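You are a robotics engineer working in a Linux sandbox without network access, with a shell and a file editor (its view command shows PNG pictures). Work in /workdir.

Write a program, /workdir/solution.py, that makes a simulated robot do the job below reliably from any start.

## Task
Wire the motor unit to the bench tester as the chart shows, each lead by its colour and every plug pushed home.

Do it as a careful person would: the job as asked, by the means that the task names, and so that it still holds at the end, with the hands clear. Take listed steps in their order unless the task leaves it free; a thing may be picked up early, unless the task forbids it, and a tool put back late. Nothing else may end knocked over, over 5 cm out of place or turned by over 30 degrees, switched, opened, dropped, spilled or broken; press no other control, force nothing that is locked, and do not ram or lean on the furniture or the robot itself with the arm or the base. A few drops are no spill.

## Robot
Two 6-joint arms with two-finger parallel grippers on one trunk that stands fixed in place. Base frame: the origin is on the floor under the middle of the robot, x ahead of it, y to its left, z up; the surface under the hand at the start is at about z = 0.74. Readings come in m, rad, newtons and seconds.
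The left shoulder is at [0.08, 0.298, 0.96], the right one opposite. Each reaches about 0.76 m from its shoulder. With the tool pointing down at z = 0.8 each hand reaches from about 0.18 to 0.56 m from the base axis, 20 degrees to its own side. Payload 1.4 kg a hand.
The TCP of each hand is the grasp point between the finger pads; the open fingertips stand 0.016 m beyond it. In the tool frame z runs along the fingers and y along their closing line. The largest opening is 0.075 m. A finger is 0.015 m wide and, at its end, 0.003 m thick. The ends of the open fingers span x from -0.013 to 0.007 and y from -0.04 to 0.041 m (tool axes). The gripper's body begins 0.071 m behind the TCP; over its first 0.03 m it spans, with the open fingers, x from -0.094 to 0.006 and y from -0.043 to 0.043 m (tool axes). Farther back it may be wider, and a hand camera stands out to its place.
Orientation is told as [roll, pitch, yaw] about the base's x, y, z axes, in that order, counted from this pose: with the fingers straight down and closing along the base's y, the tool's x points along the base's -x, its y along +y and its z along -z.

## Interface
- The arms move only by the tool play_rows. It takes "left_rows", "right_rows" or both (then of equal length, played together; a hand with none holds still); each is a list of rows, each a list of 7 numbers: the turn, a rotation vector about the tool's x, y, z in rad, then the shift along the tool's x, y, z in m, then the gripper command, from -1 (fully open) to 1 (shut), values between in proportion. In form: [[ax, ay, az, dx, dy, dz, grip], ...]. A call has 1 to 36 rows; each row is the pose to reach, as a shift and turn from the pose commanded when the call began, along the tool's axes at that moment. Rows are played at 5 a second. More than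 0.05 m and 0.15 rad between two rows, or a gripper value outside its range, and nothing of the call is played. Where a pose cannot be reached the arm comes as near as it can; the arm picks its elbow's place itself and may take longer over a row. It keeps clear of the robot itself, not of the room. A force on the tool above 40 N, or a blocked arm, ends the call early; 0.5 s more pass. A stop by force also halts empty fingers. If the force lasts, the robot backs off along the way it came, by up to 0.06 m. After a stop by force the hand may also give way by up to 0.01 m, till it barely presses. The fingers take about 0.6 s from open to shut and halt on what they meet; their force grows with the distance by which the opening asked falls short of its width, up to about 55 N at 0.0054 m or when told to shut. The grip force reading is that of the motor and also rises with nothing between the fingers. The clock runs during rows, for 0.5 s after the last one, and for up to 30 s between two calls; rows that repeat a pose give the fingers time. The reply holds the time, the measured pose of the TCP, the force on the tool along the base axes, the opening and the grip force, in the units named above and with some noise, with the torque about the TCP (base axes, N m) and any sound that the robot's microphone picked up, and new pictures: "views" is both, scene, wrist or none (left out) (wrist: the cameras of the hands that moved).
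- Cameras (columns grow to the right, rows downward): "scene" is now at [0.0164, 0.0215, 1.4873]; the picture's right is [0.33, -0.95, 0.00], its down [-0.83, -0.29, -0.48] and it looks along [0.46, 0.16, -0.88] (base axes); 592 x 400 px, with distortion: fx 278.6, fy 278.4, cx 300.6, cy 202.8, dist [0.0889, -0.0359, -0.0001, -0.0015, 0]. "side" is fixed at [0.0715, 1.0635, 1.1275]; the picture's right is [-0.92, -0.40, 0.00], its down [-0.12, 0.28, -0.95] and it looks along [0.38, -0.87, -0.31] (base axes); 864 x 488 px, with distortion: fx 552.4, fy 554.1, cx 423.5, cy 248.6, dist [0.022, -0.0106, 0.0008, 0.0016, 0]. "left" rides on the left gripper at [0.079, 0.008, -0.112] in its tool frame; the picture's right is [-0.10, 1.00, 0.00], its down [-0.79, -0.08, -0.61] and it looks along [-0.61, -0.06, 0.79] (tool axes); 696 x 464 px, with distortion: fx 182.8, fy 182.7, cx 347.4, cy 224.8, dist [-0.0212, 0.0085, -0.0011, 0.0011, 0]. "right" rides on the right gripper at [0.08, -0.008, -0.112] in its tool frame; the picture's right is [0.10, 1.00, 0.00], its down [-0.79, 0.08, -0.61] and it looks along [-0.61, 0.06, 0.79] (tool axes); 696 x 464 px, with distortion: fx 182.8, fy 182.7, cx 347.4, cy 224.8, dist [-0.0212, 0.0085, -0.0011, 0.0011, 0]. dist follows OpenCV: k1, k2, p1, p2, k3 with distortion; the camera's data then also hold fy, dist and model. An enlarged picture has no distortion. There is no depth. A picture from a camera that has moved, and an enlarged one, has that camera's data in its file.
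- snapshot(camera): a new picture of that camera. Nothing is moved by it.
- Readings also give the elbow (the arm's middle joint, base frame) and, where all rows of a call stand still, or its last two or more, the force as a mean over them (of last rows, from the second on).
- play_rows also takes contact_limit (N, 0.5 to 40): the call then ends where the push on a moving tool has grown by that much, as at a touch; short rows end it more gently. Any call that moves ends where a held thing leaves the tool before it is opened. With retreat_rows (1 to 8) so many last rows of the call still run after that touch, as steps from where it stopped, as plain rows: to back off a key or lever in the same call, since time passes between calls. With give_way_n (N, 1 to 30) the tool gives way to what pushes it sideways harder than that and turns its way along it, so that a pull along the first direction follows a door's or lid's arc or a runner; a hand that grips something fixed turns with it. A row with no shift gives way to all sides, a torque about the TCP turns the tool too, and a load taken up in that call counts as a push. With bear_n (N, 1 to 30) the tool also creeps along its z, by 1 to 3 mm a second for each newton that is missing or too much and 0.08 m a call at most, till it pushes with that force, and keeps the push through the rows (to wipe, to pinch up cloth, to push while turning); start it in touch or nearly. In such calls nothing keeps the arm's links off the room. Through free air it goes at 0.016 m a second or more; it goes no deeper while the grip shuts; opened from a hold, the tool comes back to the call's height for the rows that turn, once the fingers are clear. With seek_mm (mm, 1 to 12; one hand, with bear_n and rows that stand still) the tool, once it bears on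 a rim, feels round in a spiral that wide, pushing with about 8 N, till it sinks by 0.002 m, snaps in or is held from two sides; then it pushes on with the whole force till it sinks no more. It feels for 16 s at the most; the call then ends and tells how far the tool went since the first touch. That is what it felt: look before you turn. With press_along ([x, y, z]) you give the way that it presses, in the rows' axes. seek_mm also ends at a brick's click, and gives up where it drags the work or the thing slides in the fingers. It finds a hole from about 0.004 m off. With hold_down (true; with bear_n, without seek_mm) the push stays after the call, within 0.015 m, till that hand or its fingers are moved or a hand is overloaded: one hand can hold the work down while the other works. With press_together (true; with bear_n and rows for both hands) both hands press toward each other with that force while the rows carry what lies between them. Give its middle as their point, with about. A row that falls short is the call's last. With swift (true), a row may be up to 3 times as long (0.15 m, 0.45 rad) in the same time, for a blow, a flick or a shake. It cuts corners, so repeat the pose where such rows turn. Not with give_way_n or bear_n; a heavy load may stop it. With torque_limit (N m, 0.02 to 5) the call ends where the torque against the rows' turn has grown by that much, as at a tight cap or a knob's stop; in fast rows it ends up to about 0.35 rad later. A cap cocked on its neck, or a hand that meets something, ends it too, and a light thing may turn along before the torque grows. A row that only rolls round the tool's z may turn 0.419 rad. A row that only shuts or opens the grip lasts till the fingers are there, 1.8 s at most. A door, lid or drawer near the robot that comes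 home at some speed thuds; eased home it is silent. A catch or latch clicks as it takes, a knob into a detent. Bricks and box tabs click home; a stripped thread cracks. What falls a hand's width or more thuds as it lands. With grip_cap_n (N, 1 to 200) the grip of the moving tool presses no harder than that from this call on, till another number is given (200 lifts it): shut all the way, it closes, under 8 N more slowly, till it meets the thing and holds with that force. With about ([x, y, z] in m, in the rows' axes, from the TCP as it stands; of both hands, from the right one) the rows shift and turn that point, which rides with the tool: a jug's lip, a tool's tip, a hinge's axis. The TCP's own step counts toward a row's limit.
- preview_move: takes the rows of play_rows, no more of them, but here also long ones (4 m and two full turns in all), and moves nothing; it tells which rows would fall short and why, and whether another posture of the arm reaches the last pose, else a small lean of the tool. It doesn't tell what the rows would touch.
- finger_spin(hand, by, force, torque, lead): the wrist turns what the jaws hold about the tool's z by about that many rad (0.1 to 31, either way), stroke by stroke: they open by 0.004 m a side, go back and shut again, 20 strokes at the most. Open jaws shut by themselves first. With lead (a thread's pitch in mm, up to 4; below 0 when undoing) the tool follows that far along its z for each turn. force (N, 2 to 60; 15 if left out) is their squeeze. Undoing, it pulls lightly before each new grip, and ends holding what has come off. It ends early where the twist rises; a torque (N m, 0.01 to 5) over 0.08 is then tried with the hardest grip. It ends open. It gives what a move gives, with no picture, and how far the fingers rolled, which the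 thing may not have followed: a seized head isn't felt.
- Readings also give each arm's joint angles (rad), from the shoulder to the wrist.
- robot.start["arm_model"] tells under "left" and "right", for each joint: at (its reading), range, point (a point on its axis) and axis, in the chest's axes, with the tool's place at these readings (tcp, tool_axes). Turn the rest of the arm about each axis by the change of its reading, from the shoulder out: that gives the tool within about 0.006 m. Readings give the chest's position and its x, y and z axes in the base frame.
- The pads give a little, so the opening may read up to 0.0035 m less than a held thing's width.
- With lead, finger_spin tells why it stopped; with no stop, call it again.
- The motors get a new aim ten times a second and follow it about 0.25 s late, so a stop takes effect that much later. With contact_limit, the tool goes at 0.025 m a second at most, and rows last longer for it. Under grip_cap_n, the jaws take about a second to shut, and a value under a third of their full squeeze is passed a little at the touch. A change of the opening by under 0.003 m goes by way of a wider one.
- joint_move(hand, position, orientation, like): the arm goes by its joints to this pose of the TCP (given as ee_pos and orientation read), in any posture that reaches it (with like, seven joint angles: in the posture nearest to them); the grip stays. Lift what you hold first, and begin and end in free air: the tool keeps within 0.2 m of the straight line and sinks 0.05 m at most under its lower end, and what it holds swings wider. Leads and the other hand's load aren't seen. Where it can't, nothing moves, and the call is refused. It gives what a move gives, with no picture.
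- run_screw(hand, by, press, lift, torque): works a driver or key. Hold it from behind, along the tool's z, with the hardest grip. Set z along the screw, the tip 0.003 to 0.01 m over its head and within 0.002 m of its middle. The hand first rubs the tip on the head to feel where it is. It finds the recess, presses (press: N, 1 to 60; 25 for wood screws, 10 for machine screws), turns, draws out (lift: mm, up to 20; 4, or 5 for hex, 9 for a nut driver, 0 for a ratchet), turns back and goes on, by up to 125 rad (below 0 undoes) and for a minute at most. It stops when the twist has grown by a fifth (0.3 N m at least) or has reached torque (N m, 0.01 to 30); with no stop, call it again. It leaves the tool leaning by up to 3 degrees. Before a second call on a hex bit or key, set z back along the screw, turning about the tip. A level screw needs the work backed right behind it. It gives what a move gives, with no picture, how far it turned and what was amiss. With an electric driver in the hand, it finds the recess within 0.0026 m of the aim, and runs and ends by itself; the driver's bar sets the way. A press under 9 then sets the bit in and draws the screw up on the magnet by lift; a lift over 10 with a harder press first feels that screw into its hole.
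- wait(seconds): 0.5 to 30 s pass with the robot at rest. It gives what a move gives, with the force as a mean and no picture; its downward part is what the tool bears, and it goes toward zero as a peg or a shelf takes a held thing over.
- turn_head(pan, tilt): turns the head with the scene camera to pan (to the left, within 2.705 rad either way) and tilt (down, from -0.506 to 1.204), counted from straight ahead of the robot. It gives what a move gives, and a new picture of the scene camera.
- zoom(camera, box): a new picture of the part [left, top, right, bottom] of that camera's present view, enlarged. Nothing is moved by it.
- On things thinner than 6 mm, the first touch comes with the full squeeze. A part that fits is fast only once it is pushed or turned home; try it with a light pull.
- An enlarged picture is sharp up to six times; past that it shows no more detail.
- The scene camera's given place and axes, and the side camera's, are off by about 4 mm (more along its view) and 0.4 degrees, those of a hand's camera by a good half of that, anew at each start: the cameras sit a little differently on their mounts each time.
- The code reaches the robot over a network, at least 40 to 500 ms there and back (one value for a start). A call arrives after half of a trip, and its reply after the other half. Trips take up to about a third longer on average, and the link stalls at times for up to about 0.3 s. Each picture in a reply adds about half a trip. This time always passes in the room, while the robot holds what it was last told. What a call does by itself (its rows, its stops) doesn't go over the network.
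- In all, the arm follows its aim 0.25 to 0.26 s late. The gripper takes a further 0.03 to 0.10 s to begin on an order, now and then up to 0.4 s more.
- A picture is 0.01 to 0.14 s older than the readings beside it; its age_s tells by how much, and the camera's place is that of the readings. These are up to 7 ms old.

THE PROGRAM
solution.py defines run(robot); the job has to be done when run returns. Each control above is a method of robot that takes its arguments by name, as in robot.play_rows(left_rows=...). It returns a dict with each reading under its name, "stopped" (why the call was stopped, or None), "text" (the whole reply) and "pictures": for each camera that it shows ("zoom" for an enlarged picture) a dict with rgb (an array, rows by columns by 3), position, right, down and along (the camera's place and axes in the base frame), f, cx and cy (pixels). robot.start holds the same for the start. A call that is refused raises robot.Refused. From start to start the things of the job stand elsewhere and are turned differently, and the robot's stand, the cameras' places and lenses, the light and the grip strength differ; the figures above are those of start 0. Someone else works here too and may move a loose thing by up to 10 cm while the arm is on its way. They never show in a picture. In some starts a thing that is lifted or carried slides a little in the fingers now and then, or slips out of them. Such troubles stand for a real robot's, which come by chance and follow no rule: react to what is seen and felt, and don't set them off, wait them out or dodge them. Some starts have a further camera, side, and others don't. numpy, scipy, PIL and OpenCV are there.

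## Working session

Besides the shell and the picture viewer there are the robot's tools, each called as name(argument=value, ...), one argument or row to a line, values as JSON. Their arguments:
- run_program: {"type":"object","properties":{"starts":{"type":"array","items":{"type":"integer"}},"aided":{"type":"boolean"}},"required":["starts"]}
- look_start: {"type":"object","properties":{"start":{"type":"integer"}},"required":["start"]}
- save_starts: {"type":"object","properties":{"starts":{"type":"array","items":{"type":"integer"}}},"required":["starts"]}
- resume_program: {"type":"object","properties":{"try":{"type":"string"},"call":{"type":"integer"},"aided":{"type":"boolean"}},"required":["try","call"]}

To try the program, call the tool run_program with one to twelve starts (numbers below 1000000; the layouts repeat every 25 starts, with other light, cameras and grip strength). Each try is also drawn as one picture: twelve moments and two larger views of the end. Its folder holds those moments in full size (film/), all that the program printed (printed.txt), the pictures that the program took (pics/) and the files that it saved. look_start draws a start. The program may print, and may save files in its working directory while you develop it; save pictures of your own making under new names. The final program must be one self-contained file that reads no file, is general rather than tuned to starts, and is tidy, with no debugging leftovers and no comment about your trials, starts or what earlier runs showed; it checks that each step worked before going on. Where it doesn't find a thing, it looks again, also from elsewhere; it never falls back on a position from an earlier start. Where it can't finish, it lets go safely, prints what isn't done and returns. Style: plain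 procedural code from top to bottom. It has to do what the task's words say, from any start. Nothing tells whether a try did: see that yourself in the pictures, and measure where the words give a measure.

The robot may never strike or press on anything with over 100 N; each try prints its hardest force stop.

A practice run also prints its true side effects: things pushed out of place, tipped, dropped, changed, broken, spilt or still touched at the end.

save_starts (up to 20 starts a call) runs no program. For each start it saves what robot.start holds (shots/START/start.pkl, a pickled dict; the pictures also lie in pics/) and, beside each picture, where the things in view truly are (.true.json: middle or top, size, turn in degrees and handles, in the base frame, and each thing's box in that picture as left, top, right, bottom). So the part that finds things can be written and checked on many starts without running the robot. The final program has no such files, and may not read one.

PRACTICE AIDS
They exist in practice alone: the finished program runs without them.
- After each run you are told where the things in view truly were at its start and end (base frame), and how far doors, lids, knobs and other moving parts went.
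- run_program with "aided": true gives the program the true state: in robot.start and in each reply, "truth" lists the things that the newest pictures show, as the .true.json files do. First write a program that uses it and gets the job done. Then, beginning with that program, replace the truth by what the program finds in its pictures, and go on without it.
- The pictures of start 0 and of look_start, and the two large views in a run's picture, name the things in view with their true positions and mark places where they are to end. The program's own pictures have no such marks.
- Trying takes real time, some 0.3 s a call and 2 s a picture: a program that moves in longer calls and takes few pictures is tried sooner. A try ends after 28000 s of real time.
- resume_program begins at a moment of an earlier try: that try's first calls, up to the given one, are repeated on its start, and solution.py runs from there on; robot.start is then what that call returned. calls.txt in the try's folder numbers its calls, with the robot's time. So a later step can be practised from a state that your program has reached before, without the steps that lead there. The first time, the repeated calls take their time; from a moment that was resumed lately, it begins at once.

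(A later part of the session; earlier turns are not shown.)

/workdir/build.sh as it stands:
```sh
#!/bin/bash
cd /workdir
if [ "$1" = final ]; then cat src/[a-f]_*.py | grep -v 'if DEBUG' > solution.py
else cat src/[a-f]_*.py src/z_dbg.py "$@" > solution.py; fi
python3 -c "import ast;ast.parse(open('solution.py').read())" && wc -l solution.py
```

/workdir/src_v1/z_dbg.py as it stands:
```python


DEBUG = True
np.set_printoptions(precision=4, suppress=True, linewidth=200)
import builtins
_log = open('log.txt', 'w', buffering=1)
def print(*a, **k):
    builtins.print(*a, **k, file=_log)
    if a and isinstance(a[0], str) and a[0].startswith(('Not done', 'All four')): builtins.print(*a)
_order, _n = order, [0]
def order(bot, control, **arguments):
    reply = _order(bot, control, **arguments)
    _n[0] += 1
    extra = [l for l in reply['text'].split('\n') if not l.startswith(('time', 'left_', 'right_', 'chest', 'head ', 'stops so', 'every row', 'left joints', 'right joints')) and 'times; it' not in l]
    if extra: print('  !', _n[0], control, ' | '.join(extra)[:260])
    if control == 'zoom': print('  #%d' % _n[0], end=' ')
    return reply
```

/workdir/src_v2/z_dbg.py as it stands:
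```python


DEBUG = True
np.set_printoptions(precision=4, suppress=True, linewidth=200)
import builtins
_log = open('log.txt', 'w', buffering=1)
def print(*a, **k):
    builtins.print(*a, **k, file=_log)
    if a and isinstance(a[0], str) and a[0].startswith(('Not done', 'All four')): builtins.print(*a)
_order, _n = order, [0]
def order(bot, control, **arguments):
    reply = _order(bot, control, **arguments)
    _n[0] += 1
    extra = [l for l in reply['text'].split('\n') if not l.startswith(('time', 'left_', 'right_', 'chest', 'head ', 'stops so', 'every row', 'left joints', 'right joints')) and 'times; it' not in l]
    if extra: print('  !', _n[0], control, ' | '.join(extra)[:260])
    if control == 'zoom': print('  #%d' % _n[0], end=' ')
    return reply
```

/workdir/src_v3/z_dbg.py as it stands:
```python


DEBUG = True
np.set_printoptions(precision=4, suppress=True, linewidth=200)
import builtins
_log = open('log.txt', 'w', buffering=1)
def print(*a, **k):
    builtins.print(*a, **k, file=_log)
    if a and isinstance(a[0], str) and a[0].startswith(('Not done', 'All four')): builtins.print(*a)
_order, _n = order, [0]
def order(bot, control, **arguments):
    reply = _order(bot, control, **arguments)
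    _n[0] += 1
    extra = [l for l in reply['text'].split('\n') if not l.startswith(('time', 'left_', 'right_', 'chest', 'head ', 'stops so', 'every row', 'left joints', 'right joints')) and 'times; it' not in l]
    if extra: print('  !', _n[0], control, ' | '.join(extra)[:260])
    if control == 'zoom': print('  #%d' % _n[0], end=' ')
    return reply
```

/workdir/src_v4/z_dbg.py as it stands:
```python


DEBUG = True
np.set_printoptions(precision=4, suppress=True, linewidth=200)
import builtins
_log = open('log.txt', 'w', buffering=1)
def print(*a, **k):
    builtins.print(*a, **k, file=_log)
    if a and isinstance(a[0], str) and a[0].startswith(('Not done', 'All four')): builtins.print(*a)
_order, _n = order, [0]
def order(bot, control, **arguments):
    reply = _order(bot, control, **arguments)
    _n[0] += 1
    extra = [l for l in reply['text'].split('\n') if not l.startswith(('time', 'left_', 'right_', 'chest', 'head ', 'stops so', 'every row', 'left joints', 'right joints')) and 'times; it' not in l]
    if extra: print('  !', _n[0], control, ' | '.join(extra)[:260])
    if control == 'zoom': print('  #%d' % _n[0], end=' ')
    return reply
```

run_program(
  starts=[1067,1092,1117,1055,1035,1036,1037,1038,1039,1040,1041,1043],
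)

```text
start 1067: the program ran to its end; ended at 449 s after 280 calls; force stops 0; side effects: none; picture: runs/030_start1067/film.png
truly, at the start (base frame, m): red lead middle [0.465, 0.018, 0.743]; red plug middle [0.543, 0.351, 0.748], turned -68.0 degrees; red plug middle [0.48, -0.359, 0.747], turned -166.0 degrees; blue lead middle [0.346, 0.009, 0.743]; blue plug middle [0.365, 0.383, 0.747], turned -26.0 degrees; blue plug middle [0.386, -0.364, 0.747], turned -150.0 degrees; yellow lead middle [0.506, 0.002, 0.743]; yellow plug middle [0.53, 0.376, 0.747], turned -27.0 degrees; yellow plug middle [0.54, -0.371, 0.747], turned -151.0 degrees; green lead middle [0.43, 0.1, 0.743]; green plug middle [0.524, 0.461, 0.747], turned -25.0 degrees; green plug middle [0.415, -0.271, 0.747], turned -164.0 degrees; outlet guard middle [0.405, 0.62, 0.77], turned -90.0 degrees; new impeller middle [0.53, 0.59, 0.752], turned -80.0 degrees
truly, at the end (base frame, m): red lead middle [0.426, 0.034, 0.755]; red plug middle [0.552, 0.332, 0.782], turned -91.0 degrees; red plug middle [0.552, -0.244, 0.782], turned -90.0 degrees; blue lead middle [0.391, 0.038, 0.755]; blue plug middle [0.552, 0.284, 0.782], turned -90.0 degrees; blue plug middle [0.552, -0.148, 0.782], turned -90.0 degrees; yellow lead middle [0.439, -0.037, 0.752]; yellow plug middle [0.552, 0.236, 0.782], turned -91.0 degrees; yellow plug middle [0.552, -0.292, 0.782], turned -89.0 degrees; green lead middle [0.394, 0.008, 0.753]; green plug middle [0.552, 0.188, 0.782], turned -91.0 degrees; green plug middle [0.552, -0.196, 0.782], turned -90.0 degrees; outlet guard middle [0.405, 0.62, 0.77], turned -90.0 degrees
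All four leads are wired as the chart shows.

start 1092: the program ran to its end; ended at 431 s after 273 calls; force stops 0; side effects: none; picture: runs/030_start1092/film.png
truly, at the start (base frame, m): red lead middle [0.465, 0.018, 0.743]; red plug middle [0.543, 0.351, 0.748], turned -68.0 degrees; red plug middle [0.48, -0.359, 0.747], turned -166.0 degrees; blue lead middle [0.346, 0.009, 0.743]; blue plug middle [0.365, 0.383, 0.747], turned -26.0 degrees; blue plug middle [0.386, -0.364, 0.747], turned -150.0 degrees; yellow lead middle [0.506, 0.002, 0.743]; yellow plug middle [0.53, 0.376, 0.747], turned -27.0 degrees; yellow plug middle [0.54, -0.371, 0.747], turned -151.0 degrees; green lead middle [0.43, 0.1, 0.743]; green plug middle [0.524, 0.461, 0.747], turned -25.0 degrees; green plug middle [0.415, -0.271, 0.747], turned -164.0 degrees
truly, at the end (base frame, m): red lead middle [0.427, 0.037, 0.754]; red plug middle [0.552, 0.332, 0.782], turned -90.0 degrees; red plug middle [0.552, -0.244, 0.782], turned -90.0 degrees; blue lead middle [0.39, 0.038, 0.755]; blue plug middle [0.552, 0.284, 0.782], turned -90.0 degrees; blue plug middle [0.552, -0.148, 0.782], turned -90.0 degrees; yellow lead middle [0.436, -0.034, 0.752]; yellow plug middle [0.552, 0.236, 0.782], turned -91.0 degrees; yellow plug middle [0.552, -0.292, 0.782], turned -90.0 degrees; green lead middle [0.392, 0.008, 0.754]; green plug middle [0.552, 0.188, 0.782], turned -91.0 degrees; green plug middle [0.55, -0.196, 0.782], turned -90.0 degrees; outlet guard middle [0.405, 0.62, 0.77], turned -90.0 degrees
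All four leads are wired as the chart shows.

start 1117: the program ran to its end; ended at 480 s after 292 calls; force stops 0; side effects: none; picture: runs/030_start1117/film.png
truly, at the start (base frame, m): red lead middle [0.465, 0.018, 0.743]; red plug middle [0.543, 0.351, 0.748], turned -68.0 degrees; red plug middle [0.48, -0.359, 0.747], turned -166.0 degrees; blue lead middle [0.346, 0.009, 0.743]; blue plug middle [0.365, 0.383, 0.747], turned -26.0 degrees; blue plug middle [0.386, -0.364, 0.747], turned -150.0 degrees; yellow lead middle [0.506, 0.002, 0.743]; yellow plug middle [0.53, 0.376, 0.747], turned -27.0 degrees; yellow plug middle [0.54, -0.371, 0.747], turned -151.0 degrees; green lead middle [0.43, 0.1, 0.743]; green plug middle [0.524, 0.461, 0.747], turned -25.0 degrees; green plug middle [0.415, -0.271, 0.747], turned -164.0 degrees; outlet guard middle [0.405, 0.62, 0.77], turned -90.0 degrees; new impeller middle [0.53, 0.59, 0.752], turned -80.0 degrees
truly, at the end (base frame, m): red lead middle [0.427, 0.036, 0.755]; red plug middle [0.552, 0.332, 0.782], turned -92.0 degrees; red plug middle [0.552, -0.244, 0.782], turned -90.0 degrees; blue lead middle [0.391, 0.038, 0.755]; blue plug middle [0.552, 0.284, 0.782], turned -90.0 degrees; blue plug middle [0.552, -0.148, 0.782], turned -90.0 degrees; yellow lead middle [0.437, -0.038, 0.753]; yellow plug middle [0.552, 0.236, 0.782], turned -91.0 degrees; yellow plug middle [0.552, -0.293, 0.782], turned -89.0 degrees; green lead middle [0.392, 0.003, 0.754]; green plug middle [0.552, 0.188, 0.782], turned -91.0 degrees; green plug middle [0.552, -0.196, 0.782], turned -90.0 degrees; outlet guard middle [0.405, 0.62, 0.77], turned -90.0 degrees
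All four leads are wired as the chart shows.

start 1055: the program ran to its end; ended at 477 s after 259 calls; force stops 0; side effects: none; picture: runs/030_start1055/film.png
truly, at the start (base frame, m): red lead middle [0.454, 0.02, 0.743]; red plug middle [0.483, 0.393, 0.747], turned -28.0 degrees; red plug middle [0.483, -0.353, 0.747], turned -152.0 degrees; blue lead middle [0.352, -0.04, 0.743]; blue plug middle [0.36, 0.334, 0.747], turned -25.0 degrees; blue plug middle [0.401, -0.411, 0.747], turned -149.0 degrees; yellow lead middle [0.5, 0.02, 0.743]; yellow plug middle [0.529, 0.393, 0.747], turned -28.0 degrees; yellow plug middle [0.529, -0.354, 0.747], turned -152.0 degrees; green lead middle [0.394, 0.044, 0.743]; green plug middle [0.422, 0.417, 0.747], turned -28.0 degrees; green plug middle [0.424, -0.329, 0.747], turned -152.0 degrees
truly, at the end (base frame, m): red lead middle [0.44, 0.039, 0.753]; red plug middle [0.552, 0.332, 0.782], turned -91.0 degrees; red plug middle [0.552, -0.244, 0.782], turned -90.0 degrees; blue lead middle [0.392, 0.041, 0.754]; blue plug middle [0.552, 0.284, 0.782], turned -90.0 degrees; blue plug middle [0.552, -0.148, 0.782], turned -91.0 degrees; yellow lead middle [0.43, -0.034, 0.754]; yellow plug middle [0.552, 0.236, 0.782], turned -91.0 degrees; yellow plug middle [0.552, -0.292, 0.782], turned -89.0 degrees; green lead middle [0.379, 0.006, 0.752]; green plug middle [0.552, 0.188, 0.782], turned -90.0 degrees; green plug middle [0.552, -0.196, 0.782], turned -90.0 degrees; outlet guard middle [0.405, 0.62, 0.77], turned -90.0 degrees
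All four leads are wired as the chart shows.

start 1035: the program ran to its end; ended at 373 s after 227 calls; force stops 0; side effects: none; picture: runs/030_start1035/film.png
truly, at the start (base frame, m): red lead middle [0.404, 0.07, 0.743]; red plug middle [0.433, 0.443, 0.747], turned -28.0 degrees; red plug middle [0.433, -0.303, 0.747], turned -152.0 degrees; blue lead middle [0.29, 0.068, 0.743]; blue plug middle [0.3, 0.442, 0.747], turned -25.0 degrees; blue plug middle [0.339, -0.303, 0.747], turned -149.0 degrees; yellow lead middle [0.45, 0.07, 0.743]; yellow plug middle [0.479, 0.443, 0.747], turned -28.0 degrees; yellow plug middle [0.479, -0.303, 0.747], turned -152.0 degrees; green lead middle [0.358, 0.07, 0.743]; green plug middle [0.387, 0.443, 0.747], turned -28.0 degrees; green plug middle [0.387, -0.303, 0.747], turned -152.0 degrees
truly, at the end (base frame, m): red lead middle [0.391, 0.088, 0.754]; red plug middle [0.502, 0.382, 0.782], turned -90.0 degrees; red plug middle [0.501, -0.194, 0.782], turned -90.0 degrees; blue lead middle [0.341, 0.092, 0.754]; blue plug middle [0.502, 0.334, 0.782], turned -90.0 degrees; blue plug middle [0.502, -0.098, 0.782], turned -90.0 degrees; yellow lead middle [0.378, 0.018, 0.753]; yellow plug middle [0.502, 0.286, 0.782], turned -90.0 degrees; yellow plug middle [0.501, -0.242, 0.782], turned -90.0 degrees; green lead middle [0.33, 0.074, 0.753]; green plug middle [0.501, 0.238, 0.782], turned -91.0 degrees; green plug middle [0.502, -0.146, 0.782], turned -90.0 degrees; outlet guard middle [0.355, 0.67, 0.77], turned -90.0 degrees
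All four leads are wired as the chart shows.

start 1036: the program ran to its end; ended at 408 s after 252 calls; force stops 0; side effects: none; picture: runs/030_start1036/film.png
truly, at the start (base frame, m): red lead middle [0.354, 0.12, 0.743]; red plug middle [0.383, 0.493, 0.747], turned -28.0 degrees; red plug middle [0.383, -0.253, 0.747], turned -152.0 degrees; blue lead middle [0.25, 0.121, 0.743]; blue plug middle [0.29, 0.493, 0.747], turned -30.0 degrees; blue plug middle [0.269, -0.253, 0.747], turned -154.0 degrees; yellow lead middle [0.4, 0.12, 0.743]; yellow plug middle [0.429, 0.493, 0.747], turned -28.0 degrees; yellow plug middle [0.429, -0.253, 0.747], turned -152.0 degrees; green lead middle [0.308, 0.12, 0.743]; green plug middle [0.337, 0.493, 0.747], turned -28.0 degrees; green plug middle [0.337, -0.253, 0.747], turned -152.0 degrees
truly, at the end (base frame, m): red lead middle [0.336, 0.139, 0.753]; red plug middle [0.452, 0.432, 0.782], turned -91.0 degrees; red plug middle [0.452, -0.144, 0.782], turned -90.0 degrees; blue lead middle [0.291, 0.143, 0.754]; blue plug middle [0.452, 0.384, 0.782], turned -91.0 degrees; blue plug middle [0.452, -0.048, 0.782], turned -90.0 degrees; yellow lead middle [0.335, 0.062, 0.753]; yellow plug middle [0.452, 0.336, 0.781], turned -91.0 degrees; yellow plug middle [0.452, -0.193, 0.782], turned -89.0 degrees; green lead middle [0.281, 0.122, 0.752]; green plug middle [0.452, 0.288, 0.782], turned -90.0 degrees; green plug middle [0.452, -0.096, 0.782], turned -91.0 degrees; outlet guard middle [0.305, 0.72, 0.77], turned -90.0 degrees; new impeller middle [0.43, 0.69, 0.752], turned -80.0 degrees
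All four leads are wired as the chart shows.

start 1037: the program ran to its end; ended at 403 s after 248 calls; force stops 0; side effects: none; picture: runs/030_start1037/film.png
truly, at the start (base frame, m): red lead middle [0.404, 0.07, 0.743]; red plug middle [0.433, 0.443, 0.747], turned -28.0 degrees; red plug middle [0.433, -0.303, 0.747], turned -152.0 degrees; blue lead middle [0.302, 0.056, 0.743]; blue plug middle [0.325, 0.43, 0.747], turned -27.0 degrees; blue plug middle [0.337, -0.317, 0.747], turned -151.0 degrees; yellow lead middle [0.45, 0.07, 0.743]; yellow plug middle [0.479, 0.443, 0.747], turned -28.0 degrees; yellow plug middle [0.479, -0.303, 0.747], turned -152.0 degrees; green lead middle [0.358, 0.07, 0.743]; green plug middle [0.387, 0.443, 0.747], turned -28.0 degrees; green plug middle [0.387, -0.303, 0.747], turned -152.0 degrees
truly, at the end (base frame, m): red lead middle [0.39, 0.087, 0.754]; red plug middle [0.501, 0.381, 0.782], turned -89.0 degrees; red plug middle [0.502, -0.194, 0.782], turned -90.0 degrees; blue lead middle [0.341, 0.092, 0.754]; blue plug middle [0.502, 0.334, 0.782], turned -90.0 degrees; blue plug middle [0.501, -0.098, 0.782], turned -89.0 degrees; yellow lead middle [0.377, 0.02, 0.754]; yellow plug middle [0.502, 0.286, 0.782], turned -90.0 degrees; yellow plug middle [0.502, -0.242, 0.782], turned -91.0 degrees; green lead middle [0.331, 0.073, 0.754]; green plug middle [0.502, 0.238, 0.782], turned -91.0 degrees; green plug middle [0.502, -0.146, 0.782], turned -89.0 degrees; outlet guard middle [0.355, 0.67, 0.77], turned -90.0 degrees
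All four leads are wired as the chart shows.

start 1038: the program ran to its end; ended at 328 s after 214 calls; force stops 0; side effects: none; picture: runs/030_start1038/film.png
truly, at the start (base frame, m): red lead middle [0.404, 0.17, 0.743]; red plug middle [0.433, 0.543, 0.747], turned -28.0 degrees; red plug middle [0.433, -0.203, 0.747], turned -152.0 degrees; blue lead middle [0.278, 0.15, 0.743]; blue plug middle [0.301, 0.524, 0.747], turned -27.0 degrees; blue plug middle [0.314, -0.223, 0.747], turned -151.0 degrees; yellow lead middle [0.452, 0.104, 0.743]; yellow plug middle [0.449, 0.478, 0.747], turned -23.0 degrees; yellow plug middle [0.512, -0.266, 0.747], turned -147.0 degrees; green lead middle [0.343, 0.177, 0.743]; green plug middle [0.364, 0.55, 0.747], turned -27.0 degrees; green plug middle [0.379, -0.196, 0.747], turned -151.0 degrees
truly, at the end (base frame, m): red lead middle [0.392, 0.188, 0.753]; red plug middle [0.502, 0.482, 0.782], turned -91.0 degrees; red plug middle [0.502, -0.094, 0.782], turned -89.0 degrees; blue lead middle [0.34, 0.193, 0.753]; blue plug middle [0.501, 0.434, 0.782], turned -90.0 degrees; blue plug middle [0.502, 0.002, 0.782], turned -90.0 degrees; yellow lead middle [0.379, 0.125, 0.753]; yellow plug middle [0.502, 0.386, 0.782], turned -91.0 degrees; yellow plug middle [0.502, -0.142, 0.782], turned -89.0 degrees; green lead middle [0.325, 0.15, 0.753]; green plug middle [0.502, 0.338, 0.782], turned -90.0 degrees; green plug middle [0.501, -0.046, 0.782], turned -90.0 degrees; outlet guard middle [0.355, 0.77, 0.77], turned -90.0 degrees
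All four leads are wired as the chart shows.

start 1039: the program ran to its end; ended at 442 s after 286 calls; force stops 0; side effects: none; picture: runs/030_start1039/film.png
truly, at the start (base frame, m): red lead middle [0.354, 0.22, 0.743]; red plug middle [0.383, 0.593, 0.747], turned -28.0 degrees; red plug middle [0.383, -0.153, 0.747], turned -152.0 degrees; blue lead middle [0.224, 0.238, 0.743]; blue plug middle [0.249, 0.612, 0.747], turned -27.0 degrees; blue plug middle [0.257, -0.135, 0.747], turned -151.0 degrees; yellow lead middle [0.4, 0.22, 0.743]; yellow plug middle [0.429, 0.593, 0.747], turned -28.0 degrees; yellow plug middle [0.429, -0.153, 0.747], turned -152.0 degrees; green lead middle [0.296, 0.231, 0.743]; green plug middle [0.331, 0.604, 0.747], turned -29.0 degrees; green plug middle [0.32, -0.143, 0.747], turned -153.0 degrees
truly, at the end (base frame, m): red lead middle [0.339, 0.237, 0.754]; red plug middle [0.452, 0.532, 0.782], turned -90.0 degrees; red plug middle [0.452, -0.044, 0.782], turned -90.0 degrees; blue lead middle [0.29, 0.243, 0.754]; blue plug middle [0.452, 0.484, 0.782], turned -90.0 degrees; blue plug middle [0.452, 0.052, 0.782], turned -90.0 degrees; yellow lead middle [0.327, 0.172, 0.754]; yellow plug middle [0.452, 0.436, 0.782], turned -90.0 degrees; yellow plug middle [0.452, -0.092, 0.782], turned -90.0 degrees; green lead middle [0.276, 0.192, 0.753]; green plug middle [0.451, 0.388, 0.782], turned -91.0 degrees; green plug middle [0.452, 0.004, 0.782], turned -90.0 degrees; outlet guard middle [0.305, 0.82, 0.77], turned -90.0 degrees
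All four leads are wired as the chart shows.

start 1040: the program ran to its end; ended at 442 s after 281 calls; force stops 0; side effects: none; picture: runs/030_start1040/film.png
truly, at the start (base frame, m): red lead middle [0.404, 0.22, 0.743]; red plug middle [0.433, 0.593, 0.747], turned -28.0 degrees; red plug middle [0.433, -0.153, 0.747], turned -152.0 degrees; blue lead middle [0.29, 0.226, 0.743]; blue plug middle [0.321, 0.599, 0.747], turned -28.0 degrees; blue plug middle [0.317, -0.148, 0.747], turned -152.0 degrees; yellow lead middle [0.45, 0.22, 0.743]; yellow plug middle [0.479, 0.593, 0.747], turned -28.0 degrees; yellow plug middle [0.479, -0.153, 0.747], turned -152.0 degrees; green lead middle [0.35, 0.217, 0.743]; green plug middle [0.384, 0.59, 0.747], turned -29.0 degrees; green plug middle [0.375, -0.157, 0.747], turned -153.0 degrees
truly, at the end (base frame, m): red lead middle [0.391, 0.236, 0.754]; red plug middle [0.502, 0.532, 0.782], turned -89.0 degrees; red plug middle [0.501, -0.044, 0.783], turned -89.0 degrees; blue lead middle [0.342, 0.243, 0.754]; blue plug middle [0.502, 0.484, 0.782], turned -89.0 degrees; blue plug middle [0.502, 0.052, 0.782], turned -89.0 degrees; yellow lead middle [0.378, 0.167, 0.754]; yellow plug middle [0.502, 0.436, 0.782], turned -90.0 degrees; yellow plug middle [0.502, -0.092, 0.782], turned -90.0 degrees; green lead middle [0.325, 0.205, 0.754]; green plug middle [0.502, 0.388, 0.782], turned -90.0 degrees; green plug middle [0.502, 0.004, 0.782], turned -89.0 degrees; outlet guard middle [0.355, 0.82, 0.77], turned -90.0 degrees
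All four leads are wired as the chart shows.

start 1041: the program ran to its end; ended at 454 s after 249 calls; force stops 0; side effects: none; picture: runs/030_start1041/film.png
truly, at the start (base frame, m): red lead middle [0.354, 0.07, 0.743]; red plug middle [0.383, 0.443, 0.747], turned -28.0 degrees; red plug middle [0.383, -0.303, 0.747], turned -152.0 degrees; blue lead middle [0.221, 0.025, 0.743]; blue plug middle [0.253, 0.398, 0.747], turned -28.0 degrees; blue plug middle [0.248, -0.348, 0.747], turned -152.0 degrees; yellow lead middle [0.415, 0.11, 0.743]; yellow plug middle [0.459, 0.482, 0.747], turned -30.0 degrees; yellow plug middle [0.428, -0.264, 0.747], turned -154.0 degrees; green lead middle [0.308, 0.07, 0.743]; green plug middle [0.337, 0.443, 0.747], turned -28.0 degrees; green plug middle [0.337, -0.303, 0.747], turned -152.0 degrees
truly, at the end (base frame, m): red lead middle [0.342, 0.087, 0.753]; red plug middle [0.452, 0.382, 0.782], turned -91.0 degrees; red plug middle [0.451, -0.194, 0.782], turned -90.0 degrees; blue lead middle [0.292, 0.092, 0.754]; blue plug middle [0.452, 0.334, 0.782], turned -90.0 degrees; blue plug middle [0.452, -0.098, 0.782], turned -90.0 degrees; yellow lead middle [0.329, 0.017, 0.753]; yellow plug middle [0.452, 0.286, 0.782], turned -91.0 degrees; yellow plug middle [0.451, -0.243, 0.782], turned -89.0 degrees; green lead middle [0.282, 0.074, 0.753]; green plug middle [0.452, 0.238, 0.782], turned -91.0 degrees; green plug middle [0.452, -0.146, 0.782], turned -90.0 degrees; outlet guard middle [0.305, 0.67, 0.77], turned -90.0 degrees; new impeller middle [0.43, 0.64, 0.752], turned -80.0 degrees
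All four leads are wired as the chart shows.

start 1043: the program ran to its end; ended at 428 s after 229 calls; force stops 0; side effects: none; picture: runs/030_start1043/film.png
truly, at the start (base frame, m): red lead middle [0.404, 0.02, 0.743]; red plug middle [0.433, 0.393, 0.747], turned -28.0 degrees; red plug middle [0.433, -0.353, 0.747], turned -152.0 degrees; blue lead middle [0.288, 0.017, 0.743]; blue plug middle [0.31, 0.391, 0.747], turned -27.0 degrees; blue plug middle [0.325, -0.356, 0.747], turned -151.0 degrees; yellow lead middle [0.45, 0.02, 0.743]; yellow plug middle [0.479, 0.393, 0.747], turned -28.0 degrees; yellow plug middle [0.479, -0.353, 0.747], turned -152.0 degrees; green lead middle [0.358, 0.02, 0.743]; green plug middle [0.387, 0.393, 0.747], turned -28.0 degrees; green plug middle [0.387, -0.353, 0.747], turned -152.0 degrees
truly, at the end (base frame, m): red lead middle [0.383, 0.039, 0.754]; red plug middle [0.502, 0.332, 0.782], turned -90.0 degrees; red plug middle [0.502, -0.244, 0.782], turned -90.0 degrees; blue lead middle [0.343, 0.041, 0.754]; blue plug middle [0.502, 0.284, 0.782], turned -90.0 degrees; blue plug middle [0.502, -0.148, 0.782], turned -90.0 degrees; yellow lead middle [0.383, -0.038, 0.753]; yellow plug middle [0.502, 0.236, 0.782], turned -90.0 degrees; yellow plug middle [0.502, -0.292, 0.782], turned -90.0 degrees; green lead middle [0.331, 0.024, 0.753]; green plug middle [0.502, 0.188, 0.782], turned -91.0 degrees; green plug middle [0.501, -0.196, 0.782], turned -89.0 degrees; outlet guard middle [0.355, 0.62, 0.77], turned -90.0 degrees
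All four leads are wired as the chart shows.
```

```bash
cd /workdir && cp -r src src_v5 && python3 summ.py 030; grep -h -A0 'grasp is' runs/030_*/log.txt | grep -v ' 0.75 *0.001' | sort | uniq -c; grep -l 'thud\|pop' runs/030_*/log.txt; grep -h 'heard' runs/030_*/log.txt | grep -v snap; cat runs/030_start1067/printed.txt
```

```text
030_start1035 <Mb 9s Fz11> Tb4 Mb4 Mg4 Tg4 My5 Mr4 Tr5 <Ty 303s CLEAR> Ty4 | min -0.1 OK
030_start1036 <Mb 9s stopped*1> <Tb 27s CLEAR> Mb4 Tb5 Mg5 Tg4 My3 Mr4 Tr4 <Ty 342s CLEAR> Ty3 | min 0.1 OK
030_start1037 Tb4 Mb4 Mg1(120s room*1 NOSNAP) Mg4 Tg4 My4 Mr6 Tr4 <Ty 336s CLEAR> Ty4 | min -0.3 OK
030_start1038 Tb4 Mb5 Mg5 Tg4 My5 Mr4 Tr4 Ty4 | min 0.1 OK
030_start1039 <Tb 24s CLEAR> Mb4 Tb4 <Tg 133s Fz11> Mg5 Tg1(180s room*1 NOSNAP) Tg5(214s fit0.58) My5 Mr4 Tr5 <Ty 371s CLEAR> Ty5 | min -0.4 OK
030_start1040 Tb5 Mb5 Mg5 Tg1(149s room*1 NOSNAP) Tg5 <My 211s stopped*1> My2(224s NOSNAP fit0.5) My4 Mr5 <Tr 326s rehover> Tr4 <Ty 370s CLEAR> Ty5 | min 0.0 OK
030_start1041 Tb5 Mb4 Mg4 Tg4 <My 211s Fz11> My4 Mr5 Tr4 <Ty 355s CABLE0.038 WRONG w0.0025> <Ty 381s CLEAR> Ty3 | min -0.7 OK
030_start1043 Tb4 Mb4 Mg5 Tg4 My4 Mr4 <Tr 300s Fz12> Tr4 <Ty 347s CLEAR> <Ty 380s stopped*1> Ty4 | min -0.4 OK
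030_start1055 Tb4 Mb4 <Tg 126s Fz10> Mg5 Tg5 My5 Mr4 Tr4 <Ty 358s CLEAR rehover> Ty1(410s stopped*1 room*1 NOSNAP) Ty4 | min -0.1 OK
030_start1067 <Mb 8s stopped*1> Tb4 Mb4 <Mg 93s Fz12> Mg4 Tg4 <My 179s aside> My4(197s fit0.58) Mr2(242s NOSNAP fit0.56) <Mr 261s w0.014> Mr2(276s stopped*1 NOSNAP fit0.56) Mr4 Tr4 <Ty 377s CLEAR short> Ty5 | min 0.1 OK
030_start1092 <Mb 9s stopped*1> Tb4 Mb4 Mg4 Tg4 <My 174s aside> My4 Mr2(234s NOSNAP fit0.49) Mr2(268s stopped*1 NOSNAP) Mr4 Tr4 <Ty 365s CLEAR short> Ty4 | min -0.4 OK
030_start1117 <Mb 8s stopped*1> Tb4 Mb4 Mg4 Tg5 <My 183s aside> My3 <Mr 226s w0.0137> Mr2(241s NOSNAP fit0.59) Mr2(276s NOSNAP fit0.51) Mr1(310s stopped*1 NOSNAP fit0.53) Mr3(342s fit0.56) Tr4 <Ty 408s CLEAR short> Ty4 | min 0.2 OK
      1   grasp is right [ 0.    -0.3    0.001  0.   ]
      1   grasp is right [-0.209 -0.15   0.001  0.   ]
      4   grasp is right [-0.209 -0.3    0.001  0.   ]
      1   grasp is right [-0.401 -0.15   0.001  0.   ]
      1   grasp is right [-0.401 -0.3    0.001  0.   ]
      1   grasp is right [-0.443  0.    -0.038  0.001]
      1   grasp is right [-0.559  0.     0.001  0.   ]
      3   grasp is right [-0.559 -0.3    0.001  0.   ]
      2   grasp is right [0.    0.    0.001 0.   ]
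    123 --
All four leads are wired as the chart shows.
```

```bash
cd /workdir && ./build.sh final && wc -l solution.py && grep -n -i "debug\|dbg\|log.txt\|truth" solution.py; awk 'length>120' solution.py | wc -l; python3 -m py_compile solution.py && echo ok; sed -n 1,330p solution.py
```

```text
1214 solution.py
1214 solution.py
0
ok
"""Wire the motor unit to the bench tester as the chart shows.

The head camera reads the chart and finds the sockets and the plugs. Each plug is picked up by
its barrel, lined up with its socket in the hand camera and pushed in until it snaps home.
Lengths are in m, angles in rad, and places in the base frame unless told otherwise.
"""
from contextlib import suppress
from itertools import product

import cv2
import numpy as np
from scipy.optimize import least_squares
from scipy.spatial.transform import Rotation

UP = np.array([0.0, 0.0, 1.0])
SIDE = {'left': 1, 'right': -1}
HUES = {'red': 0, 'yellow': 44, 'green': 138, 'blue': 222}
HUE_LIMITS = {'red': (16, 0.45), 'yellow': (14, 0.54), 'green': (35, 0.34), 'blue': (25, 0.42)}
# Against the pale bench, a plug's colour fades out this many pixels short of its edge.
EDGE_INSET = 0.5

# A plug: outlines as (place along the axis from the barrel's middle, radius); the pin leads.
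BARREL = [(0.014, 0.0069), (0.0134, 0.0075), (-0.0125, 0.0075), (-0.014, 0.0063)]
SLEEVE = [(-0.014, 0.0041), (-0.023, 0.0029)]
PLUG_RADIUS = 0.0075
CABLE_RADIUS = 0.0025
PIN_TIP = 0.023
PIN_LENGTH = 0.009
LEAD_SPAN = 0.68
# Where else a plug may be, as (along, across, up, pitch) from where it is expected.
OTHER_GUESSES = [(0, 0, 0, 0.25), (0, 0, 0, -0.25), (0, 0, 0.005, 0), (0, 0, -0.005, 0), (-0.008, 0, 0, 0),
                 (0, 0.005, 0, 0), (0, -0.005, 0, 0)]

# The bench and the two boxes. A face's frame has x into the box, y to the left and z up.
TABLE_Z = 0.74
OPEN_GROUND_X = 0.35
SOCKET_Z = 0.782
SOCKET_PITCH = 0.048
SOCKET_Y = SOCKET_PITCH * np.array([1.5, 0.5, -0.5, -1.5])
RING_PROUD = 0.0004
BOX_HALF_WIDTH = 0.105
BOX_DEPTH = 0.11
BOX_HEIGHT = {'motor unit': 0.088, 'tester': 0.112}
OVER_BOXES = 0.15

# The picture kept of a face: its extent (y, y, z, z), pixel size and the half size of a patch.
FACE_SPAN = (-0.100, 0.100, -0.034, 0.040)
FACE_PIXEL = 0.0004
PATCH = 14

# The hand. It leans forward by TILT, so that a plug taken from the table lies level in it.
TILT = np.radians(43)
OPEN, EASED, SHUT = 0.18, 0.3, 1.0
FINGER_REACH = 0.016
FINGERTIP = np.array([(0.0055, 0, 0.0145), (-0.0125, 0, 0.0145), (0.0055, 0.0077, -0.0125), (0.0055, 0.0028, 0.0148)])
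HAND_EDGES = [[(0.006, 0.019, 0.016), (-0.006, 0.019, 0.016), (-0.058, 0.032, -0.0385), (-0.094, 0.043, -0.049),
               (-0.094, 0.043, -0.1), (0.006, 0.043, -0.1), (0.006, 0.043, -0.055), (0.006, 0.019, 0.016)],
              [(-0.094, 0.0, -0.055), (-0.094, 0.043, -0.055), (-0.06, 0.043, -0.055), (0.006, 0.043, -0.055),
               (0.006, 0.0, -0.055), (0.006, 0.0, -0.1), (0.006, 0.043, -0.1)],
              [(0.006, 0.015, -0.13), (0.065, 0.02, -0.095), (0.1, 0.02, -0.12)]]
HAND_POINTS = np.concatenate([np.linspace(a, b, 8) * [1, side, 1] for edge in HAND_EDGES
                              for a, b in zip(edge, edge[1:]) for side in (-1, 1)])
# A grasp: the hand's twist against the plug, its tilt, and its place along and aside of the plug.
PLUGGING_TURNS = [(twist, TILT) for twist in np.radians([0, 8, -8, 16, -16, 24, -24, 32, -32])]
MOVING_TURNS = [(twist + flip, tilt) for twist in np.radians([0, 12, -12, 23, -23, 32, -32])
                for tilt in (0.3, 0.0, TILT, -0.3, -0.15) for flip in (0.0, np.pi)]
TAIL_GRASPS = [(twist, TILT, -0.034, 0.0) for twist in (0.0, 0.4, -0.4, 0.8, -0.8)]
SQUARE_GRASP = (0.0, TILT, 0.001, 0.0)
JOINTS = [0, 1, 3, 4, 5, 6]
JOINT_STIFFNESS = np.array([250.0, 280.0, 250.0, 11.0, 11.0, 8.0])
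HEAD_POSES = [(0.15, 0.95), (0.5, 0.9), (-0.25, 0.9), (0.15, 0.65)]


# ---------------------------------------------------------------- geometry

def unit(v):
    return v / np.linalg.norm(v, axis=-1, keepdims=True)


def turn(rotvec):
    return Rotation.from_rotvec(rotvec).as_matrix()


def turn_between(start, end):
    """The rotation vector, in base axes, that takes one set of axes to another."""
    return Rotation.from_matrix(end @ start.T).as_rotvec()


def direction(yaw, pitch=0.0):
    return np.array([np.cos(yaw) * np.cos(pitch), np.sin(yaw) * np.cos(pitch), np.sin(pitch)])


def heading(axis):
    return np.arctan2(axis[1], axis[0])


def frame_along(axis):
    left = unit(np.cross(UP, axis))
    return np.column_stack([axis, left, np.cross(axis, left)])


def tool_axes(roll, pitch, yaw):
    return Rotation.from_euler('xyz', [roll, pitch, yaw]).as_matrix() @ np.diag([-1.0, 1.0, -1.0])


def face_points(face, yz):
    origin, axes = face
    return origin + np.asarray(yz) @ axes[:, 1:].T


def socket_place(face, socket):
    return face_points(face, [SOCKET_Y[socket], 0.0])


# ---------------------------------------------------------------- pictures

def project(pic, points):
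    points = np.asarray(points) - pic['position']
    depth = np.maximum(points @ pic['along'], 1e-3)
    x, y = points @ pic['right'] / depth, points @ pic['down'] / depth
    return np.stack([pic['f'] * x + pic['cx'], pic.get('fy', pic['f']) * y + pic['cy']], -1)


def rays(pic, pixels):
    pixels = np.asarray(pixels, float)
    x = (pixels[..., :1] - pic['cx']) / pic['f']
    y = (pixels[..., 1:] - pic['cy']) / pic.get('fy', pic['f'])
    return unit(x * pic['right'] + y * pic['down'] + pic['along'])


def at_height(pic, pixels, z):
    ray = rays(pic, pixels)
    return pic['position'] + ray * (z - pic['position'][2]) / np.minimum(ray[..., 2:], -0.02)


def pixels_per_metre(pic, points):
    return pic['f'] / np.maximum((points - pic['position']) @ pic['along'], 0.02)


def sample(image, pixels):
    """The image's values at a table of pixel places."""
    return cv2.remap(image, np.ascontiguousarray(pixels, np.float32), None, cv2.INTER_LINEAR,
                     borderMode=cv2.BORDER_REPLICATE)


def blur(image, sigma):
    return cv2.GaussianBlur(image.astype(np.float32), (0, 0), sigma)


def grey(pic):
    return pic['rgb'].astype(np.float32).mean(2)


def colour_mask(pic, colour, strictness=1.0):
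    """Pixels of that colour, once the camera's cast is taken off by the picture's pale parts."""
    rgb = blur(pic['rgb'], 0.8) + 1
    some = rgb[::4, ::4].reshape(-1, 3)
    pale = np.vstack([some[(some.min(1) > 0.75 * some.max(1)) & (some.min(1) > 50)], np.ones(3)])
    white = np.median(pale / pale.mean(1, keepdims=True), 0).astype(np.float32)
    hue, saturation, value = cv2.split(cv2.cvtColor(rgb / white, cv2.COLOR_RGB2HSV))
    spread, least = HUE_LIMITS[colour]
    near = np.abs((hue - HUES[colour] + 180) % 360 - 180) < spread
    return (near & (saturation > strictness * least) & (value * saturation > 14)).astype(np.uint8)


def tint(pic, colour):
    """How far each pixel leans from grey toward the colour; a white sheen leaves it unchanged."""
    red, green, blue = cv2.split(blur(pic['rgb'], 0.7))
    lean = (red - (green + blue) / 2 + 0.866j * (green - blue)) * np.exp(-1j * np.radians(HUES[colour]))
    return np.maximum(lean.real - 0.7 * np.abs(lean.imag), 0).astype(np.float32)


def peak(scores):
    """The place (column, row) of the highest score, between the pixels, and that score."""
    row, col = np.unravel_index(scores.argmax(), scores.shape)
    if not (0 < row < scores.shape[0] - 1 and 0 < col < scores.shape[1] - 1):
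        return np.array([col, row], float), 0.0
    shift = [vertex(*scores[row, col - 1:col + 2]), vertex(*scores[row - 1:row + 2, col])]
    return np.array([col, row]) + shift, float(scores[row, col])


def vertex(before, middle, after):
    return np.clip((before - after) / (2 * np.minimum(before - 2 * middle + after, -1e-9)), -1, 1)


def rows_of_four(points, tolerance):
    """Index lists of four points in a line with even steps, to within that part of a step."""
    rows = []
    for first in range(len(points)):
        for last in range(len(points)):
            step = (points[last] - points[first]) / 3
            misses = np.linalg.norm(points[:, None] - points[first] - np.arange(4)[:, None] * step, axis=2)
            if misses.min(0).max() < tolerance * np.linalg.norm(step):
                rows.append(misses.argmin(0))
    return rows


# ---------------------------------------------------------------- seeing plugs

def outline(pic, centre, axis, profile):
    """Sides (start, run, outward normal) of the outline of a round part in the picture."""
    angles = np.linspace(0, 2 * np.pi, 48, endpoint=False)
    circle = np.column_stack([np.cos(angles), np.sin(angles)]) @ frame_along(axis)[:, 1:].T
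    pixels = project(pic, np.concatenate([centre + s * axis + r * circle for s, r in profile]))
    corners = pixels[cv2.convexHull(pixels.astype(np.float32), returnPoints=False)[:, 0]]
    runs = np.roll(corners, -1, 0) - corners
    keep = np.linalg.norm(runs, axis=1) > 1e-3
    return corners[keep], runs[keep], unit(runs[keep])[:, ::-1] * [1, -1]


def beyond(sides, pixels):
    """How far pixels lie outside an outline."""
    corners, _, normals = sides
    return (pixels @ normals.T - np.sum(normals * corners, 1)).max(1)


def along_outline(sides, count):
    corners, runs, normals = sides
    lengths = np.linalg.norm(runs, axis=1)
    starts = np.cumsum(lengths) - lengths
    places = (np.arange(count) + 0.5) / count * lengths.sum()
    k = np.searchsorted(starts, places) - 1
    return corners[k] + runs[k] * ((places - starts[k]) / lengths[k])[:, None], normals[k]


def colour_edges(tinted, pixels, normals, reach):
    """From each pixel, the nearby place along its normal where the colour ends."""
    steps = np.arange(-reach - 3, reach + 3.01, 0.5)
    values = sample(tinted, pixels[:, None] + steps[:, None] * normals[:, None])
    fall = values[:, 5:-7] - values[:, 7:-5]
    ends = np.clip(1 - values[:, 12:] / (values[:, 1:-11] + 1) - 0.3, 0, 1)
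    score = fall * ends
    best, rows = np.clip(score.argmax(1), 1, score.shape[1] - 2), np.arange(len(pixels))
    shift = steps[best + 6] + 0.5 * vertex(fall[rows, best - 1], fall[rows, best], fall[rows, best + 1])
    return (pixels + shift[:, None] * normals)[score[rows, best] > 1.2]


def fit_plug(pic, colour, centre, axis, doubt, held=False):
    """Fit the plug's shape to the picture, from a guess that is good to about `doubt`
    (along, across, up, yaw, pitch). Gives centre, axis and the part of the outline that fits."""
    tinted, frame = tint(pic, colour), frame_along(axis)
    radius = PLUG_RADIUS * pixels_per_metre(pic, centre)
    x, nudges = np.zeros(5), np.diag([2e-5] * 3 + [5e-4] * 2)

    def placed(x):
        return centre + frame @ x[:3], frame @ direction(x[3], x[4])

    def misses(x):
        return np.concatenate([beyond(outline(pic, *placed(x), BARREL), rim) + (0 if held else EDGE_INSET),
                               beyond(outline(pic, *placed(x), SLEEVE), collar)])

    def residuals(x):
        miss = misses(x) / max(0.7, reach / 4)
        return np.concatenate([0.4 * np.sign(miss) * np.sqrt(np.log1p(miss ** 2)), x / doubt])

    def slopes(x):
        here = residuals(x)
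        return np.column_stack([(residuals(x + nudge) - here) / nudge.sum() for nudge in nudges])

    for part in (0.6, 0.35, 0.15, 0.07):
        reach = max(2, round(part * radius))
        middle, forward = placed(x)
        pixels, normals = along_outline(outline(pic, middle, forward, BARREL), 120)
        if held:
            # The fingers hide the upper flanks.
            rear, above = project(pic, middle - 0.0125 * forward + [0 * UP, 0.001 * UP])
            clear = ((pixels - rear) @ (above - rear) < 0) | (normals @ unit(above - rear) > 0.7)
            pixels, normals = pixels[clear], normals[clear]
        rim, wanted = colour_edges(tinted, pixels, normals, reach), len(pixels)
        if len(rim) < 20:
            return centre, axis, 0.0
        pixels, normals = along_outline(outline(pic, middle, forward, SLEEVE), 40)
        on_barrel = beyond(outline(pic, middle, forward, BARREL), pixels) < -0.25 * radius
        collar = np.empty((0, 2))
        if on_barrel.any() and forward @ unit(middle - pic['position']) > 0.5:
            collar = colour_edges(tinted, pixels[on_barrel], -normals[on_barrel], reach)
        x = least_squares(residuals, x, slopes, x_scale=nudges.sum(1), max_nfev=12).x
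    fitting = np.abs(misses(x)[:len(rim)]) < max(0.8, 0.025 * radius)
    return *placed(x), fitting.sum() / wanted


def refit_plug(pic, colour, centre, axis, doubt, held=False):
    """Like fit_plug, but where the guess fits badly the plug is also sought round about it."""
    fits, frame = [fit_plug(pic, colour, centre, axis, doubt, held)], frame_along(axis)
    if fits[0][2] < 0.65:
        fits += [fit_plug(pic, colour, centre + frame @ move, frame @ direction(0, slope),
                          np.multiply(doubt, [2, 1, 2, 1, 2]), held) for *move, slope in OTHER_GUESSES]
    return max(fits, key=lambda each: each[2] + 0.12 * (each is fits[0]))


def likeliest_axis(pic, coloured, centre):
    """The level axis that best explains a coloured blob as a barrel with its dark sleeve and
    its cable behind it, and a score for that."""
    frames = np.array([frame_along(direction(yaw)) for yaw in np.radians(np.arange(0, 360, 10))])
    body = [[s, t, 0] for s in (-0.011, 0.011) for t in (-0.005, 0.005)]
    flanks = [[s, t, 0] for s in (-0.008, 0.008) for t in (-0.013, 0.013)]
    sleeve = [[-s, 0, 0.001] for s in (0.017, 0.019, 0.021)]
    cable = [[-s, 0, 0] for s in (0.026, 0.029, 0.032)]

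    def seen(image, spots):
        return sample(image, project(pic, centre + np.array(spots) @ frames.transpose(0, 2, 1))).mean(1)

    light = blur(pic['rgb'].max(2), 1.0)
    dark = np.clip(1 - seen(light, sleeve) / (seen(light, body) + 1), 0, 1)
    score = seen(coloured, body) - seen(coloured, flanks) + dark + 0.5 * seen(coloured, cable)
    # In doubt, the plug points away from the robot.
    best = np.argmax(score + 0.15 * frames[:, 0, 0])
    return frames[best, :, 0], score[best]


def lying_plugs(pic, colour, doubt_up, pitches):
    """The plugs of that colour that lie on the table in the picture, as (centre, axis)."""
    height, width = pic['rgb'].shape[:2]
    pixels = np.stack(np.meshgrid(np.arange(width), np.arange(height)), -1)
    scale = pixels_per_metre(pic, at_height(pic, pixels, TABLE_Z + PLUG_RADIUS))
    plugs, blobs_taken = [], []
    # The last pass bridges a cable that hangs across the plug.
    for strictness, gap in ((0.7, 3), (1.0, 3), (0.45, 3), (0.7, int(0.004 * np.median(scale)) * 2 + 1)):
        mask = cv2.morphologyEx(colour_mask(pic, colour, strictness), cv2.MORPH_CLOSE, np.ones((gap, gap)))
        thick = (cv2.distanceTransform(mask, cv2.DIST_L2, 5) > 0.0043 * scale) & (scale > 500)
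        _, _, blobs, middles = cv2.connectedComponentsWithStats(thick.astype(np.uint8))
        for blob, middle in list(zip(blobs, middles))[1:30]:
            place = at_height(pic, middle, TABLE_Z + PLUG_RADIUS)
            size = 0.018 * pixels_per_metre(pic, place)
            if (blob[2:4].max() > 3 * size or min(*middle, *([width, height] - middle)) < size
                    or any(np.linalg.norm(middle - taken) < size for taken in blobs_taken)):
                continue
            level, score = likeliest_axis(pic, blur(mask, 1.0), place)
            for pitch in pitches if score > 1.0 else []:
                guess = at_height(pic, middle, TABLE_Z + PLUG_RADIUS - 0.012 * pitch), direction(heading(level), pitch)
```

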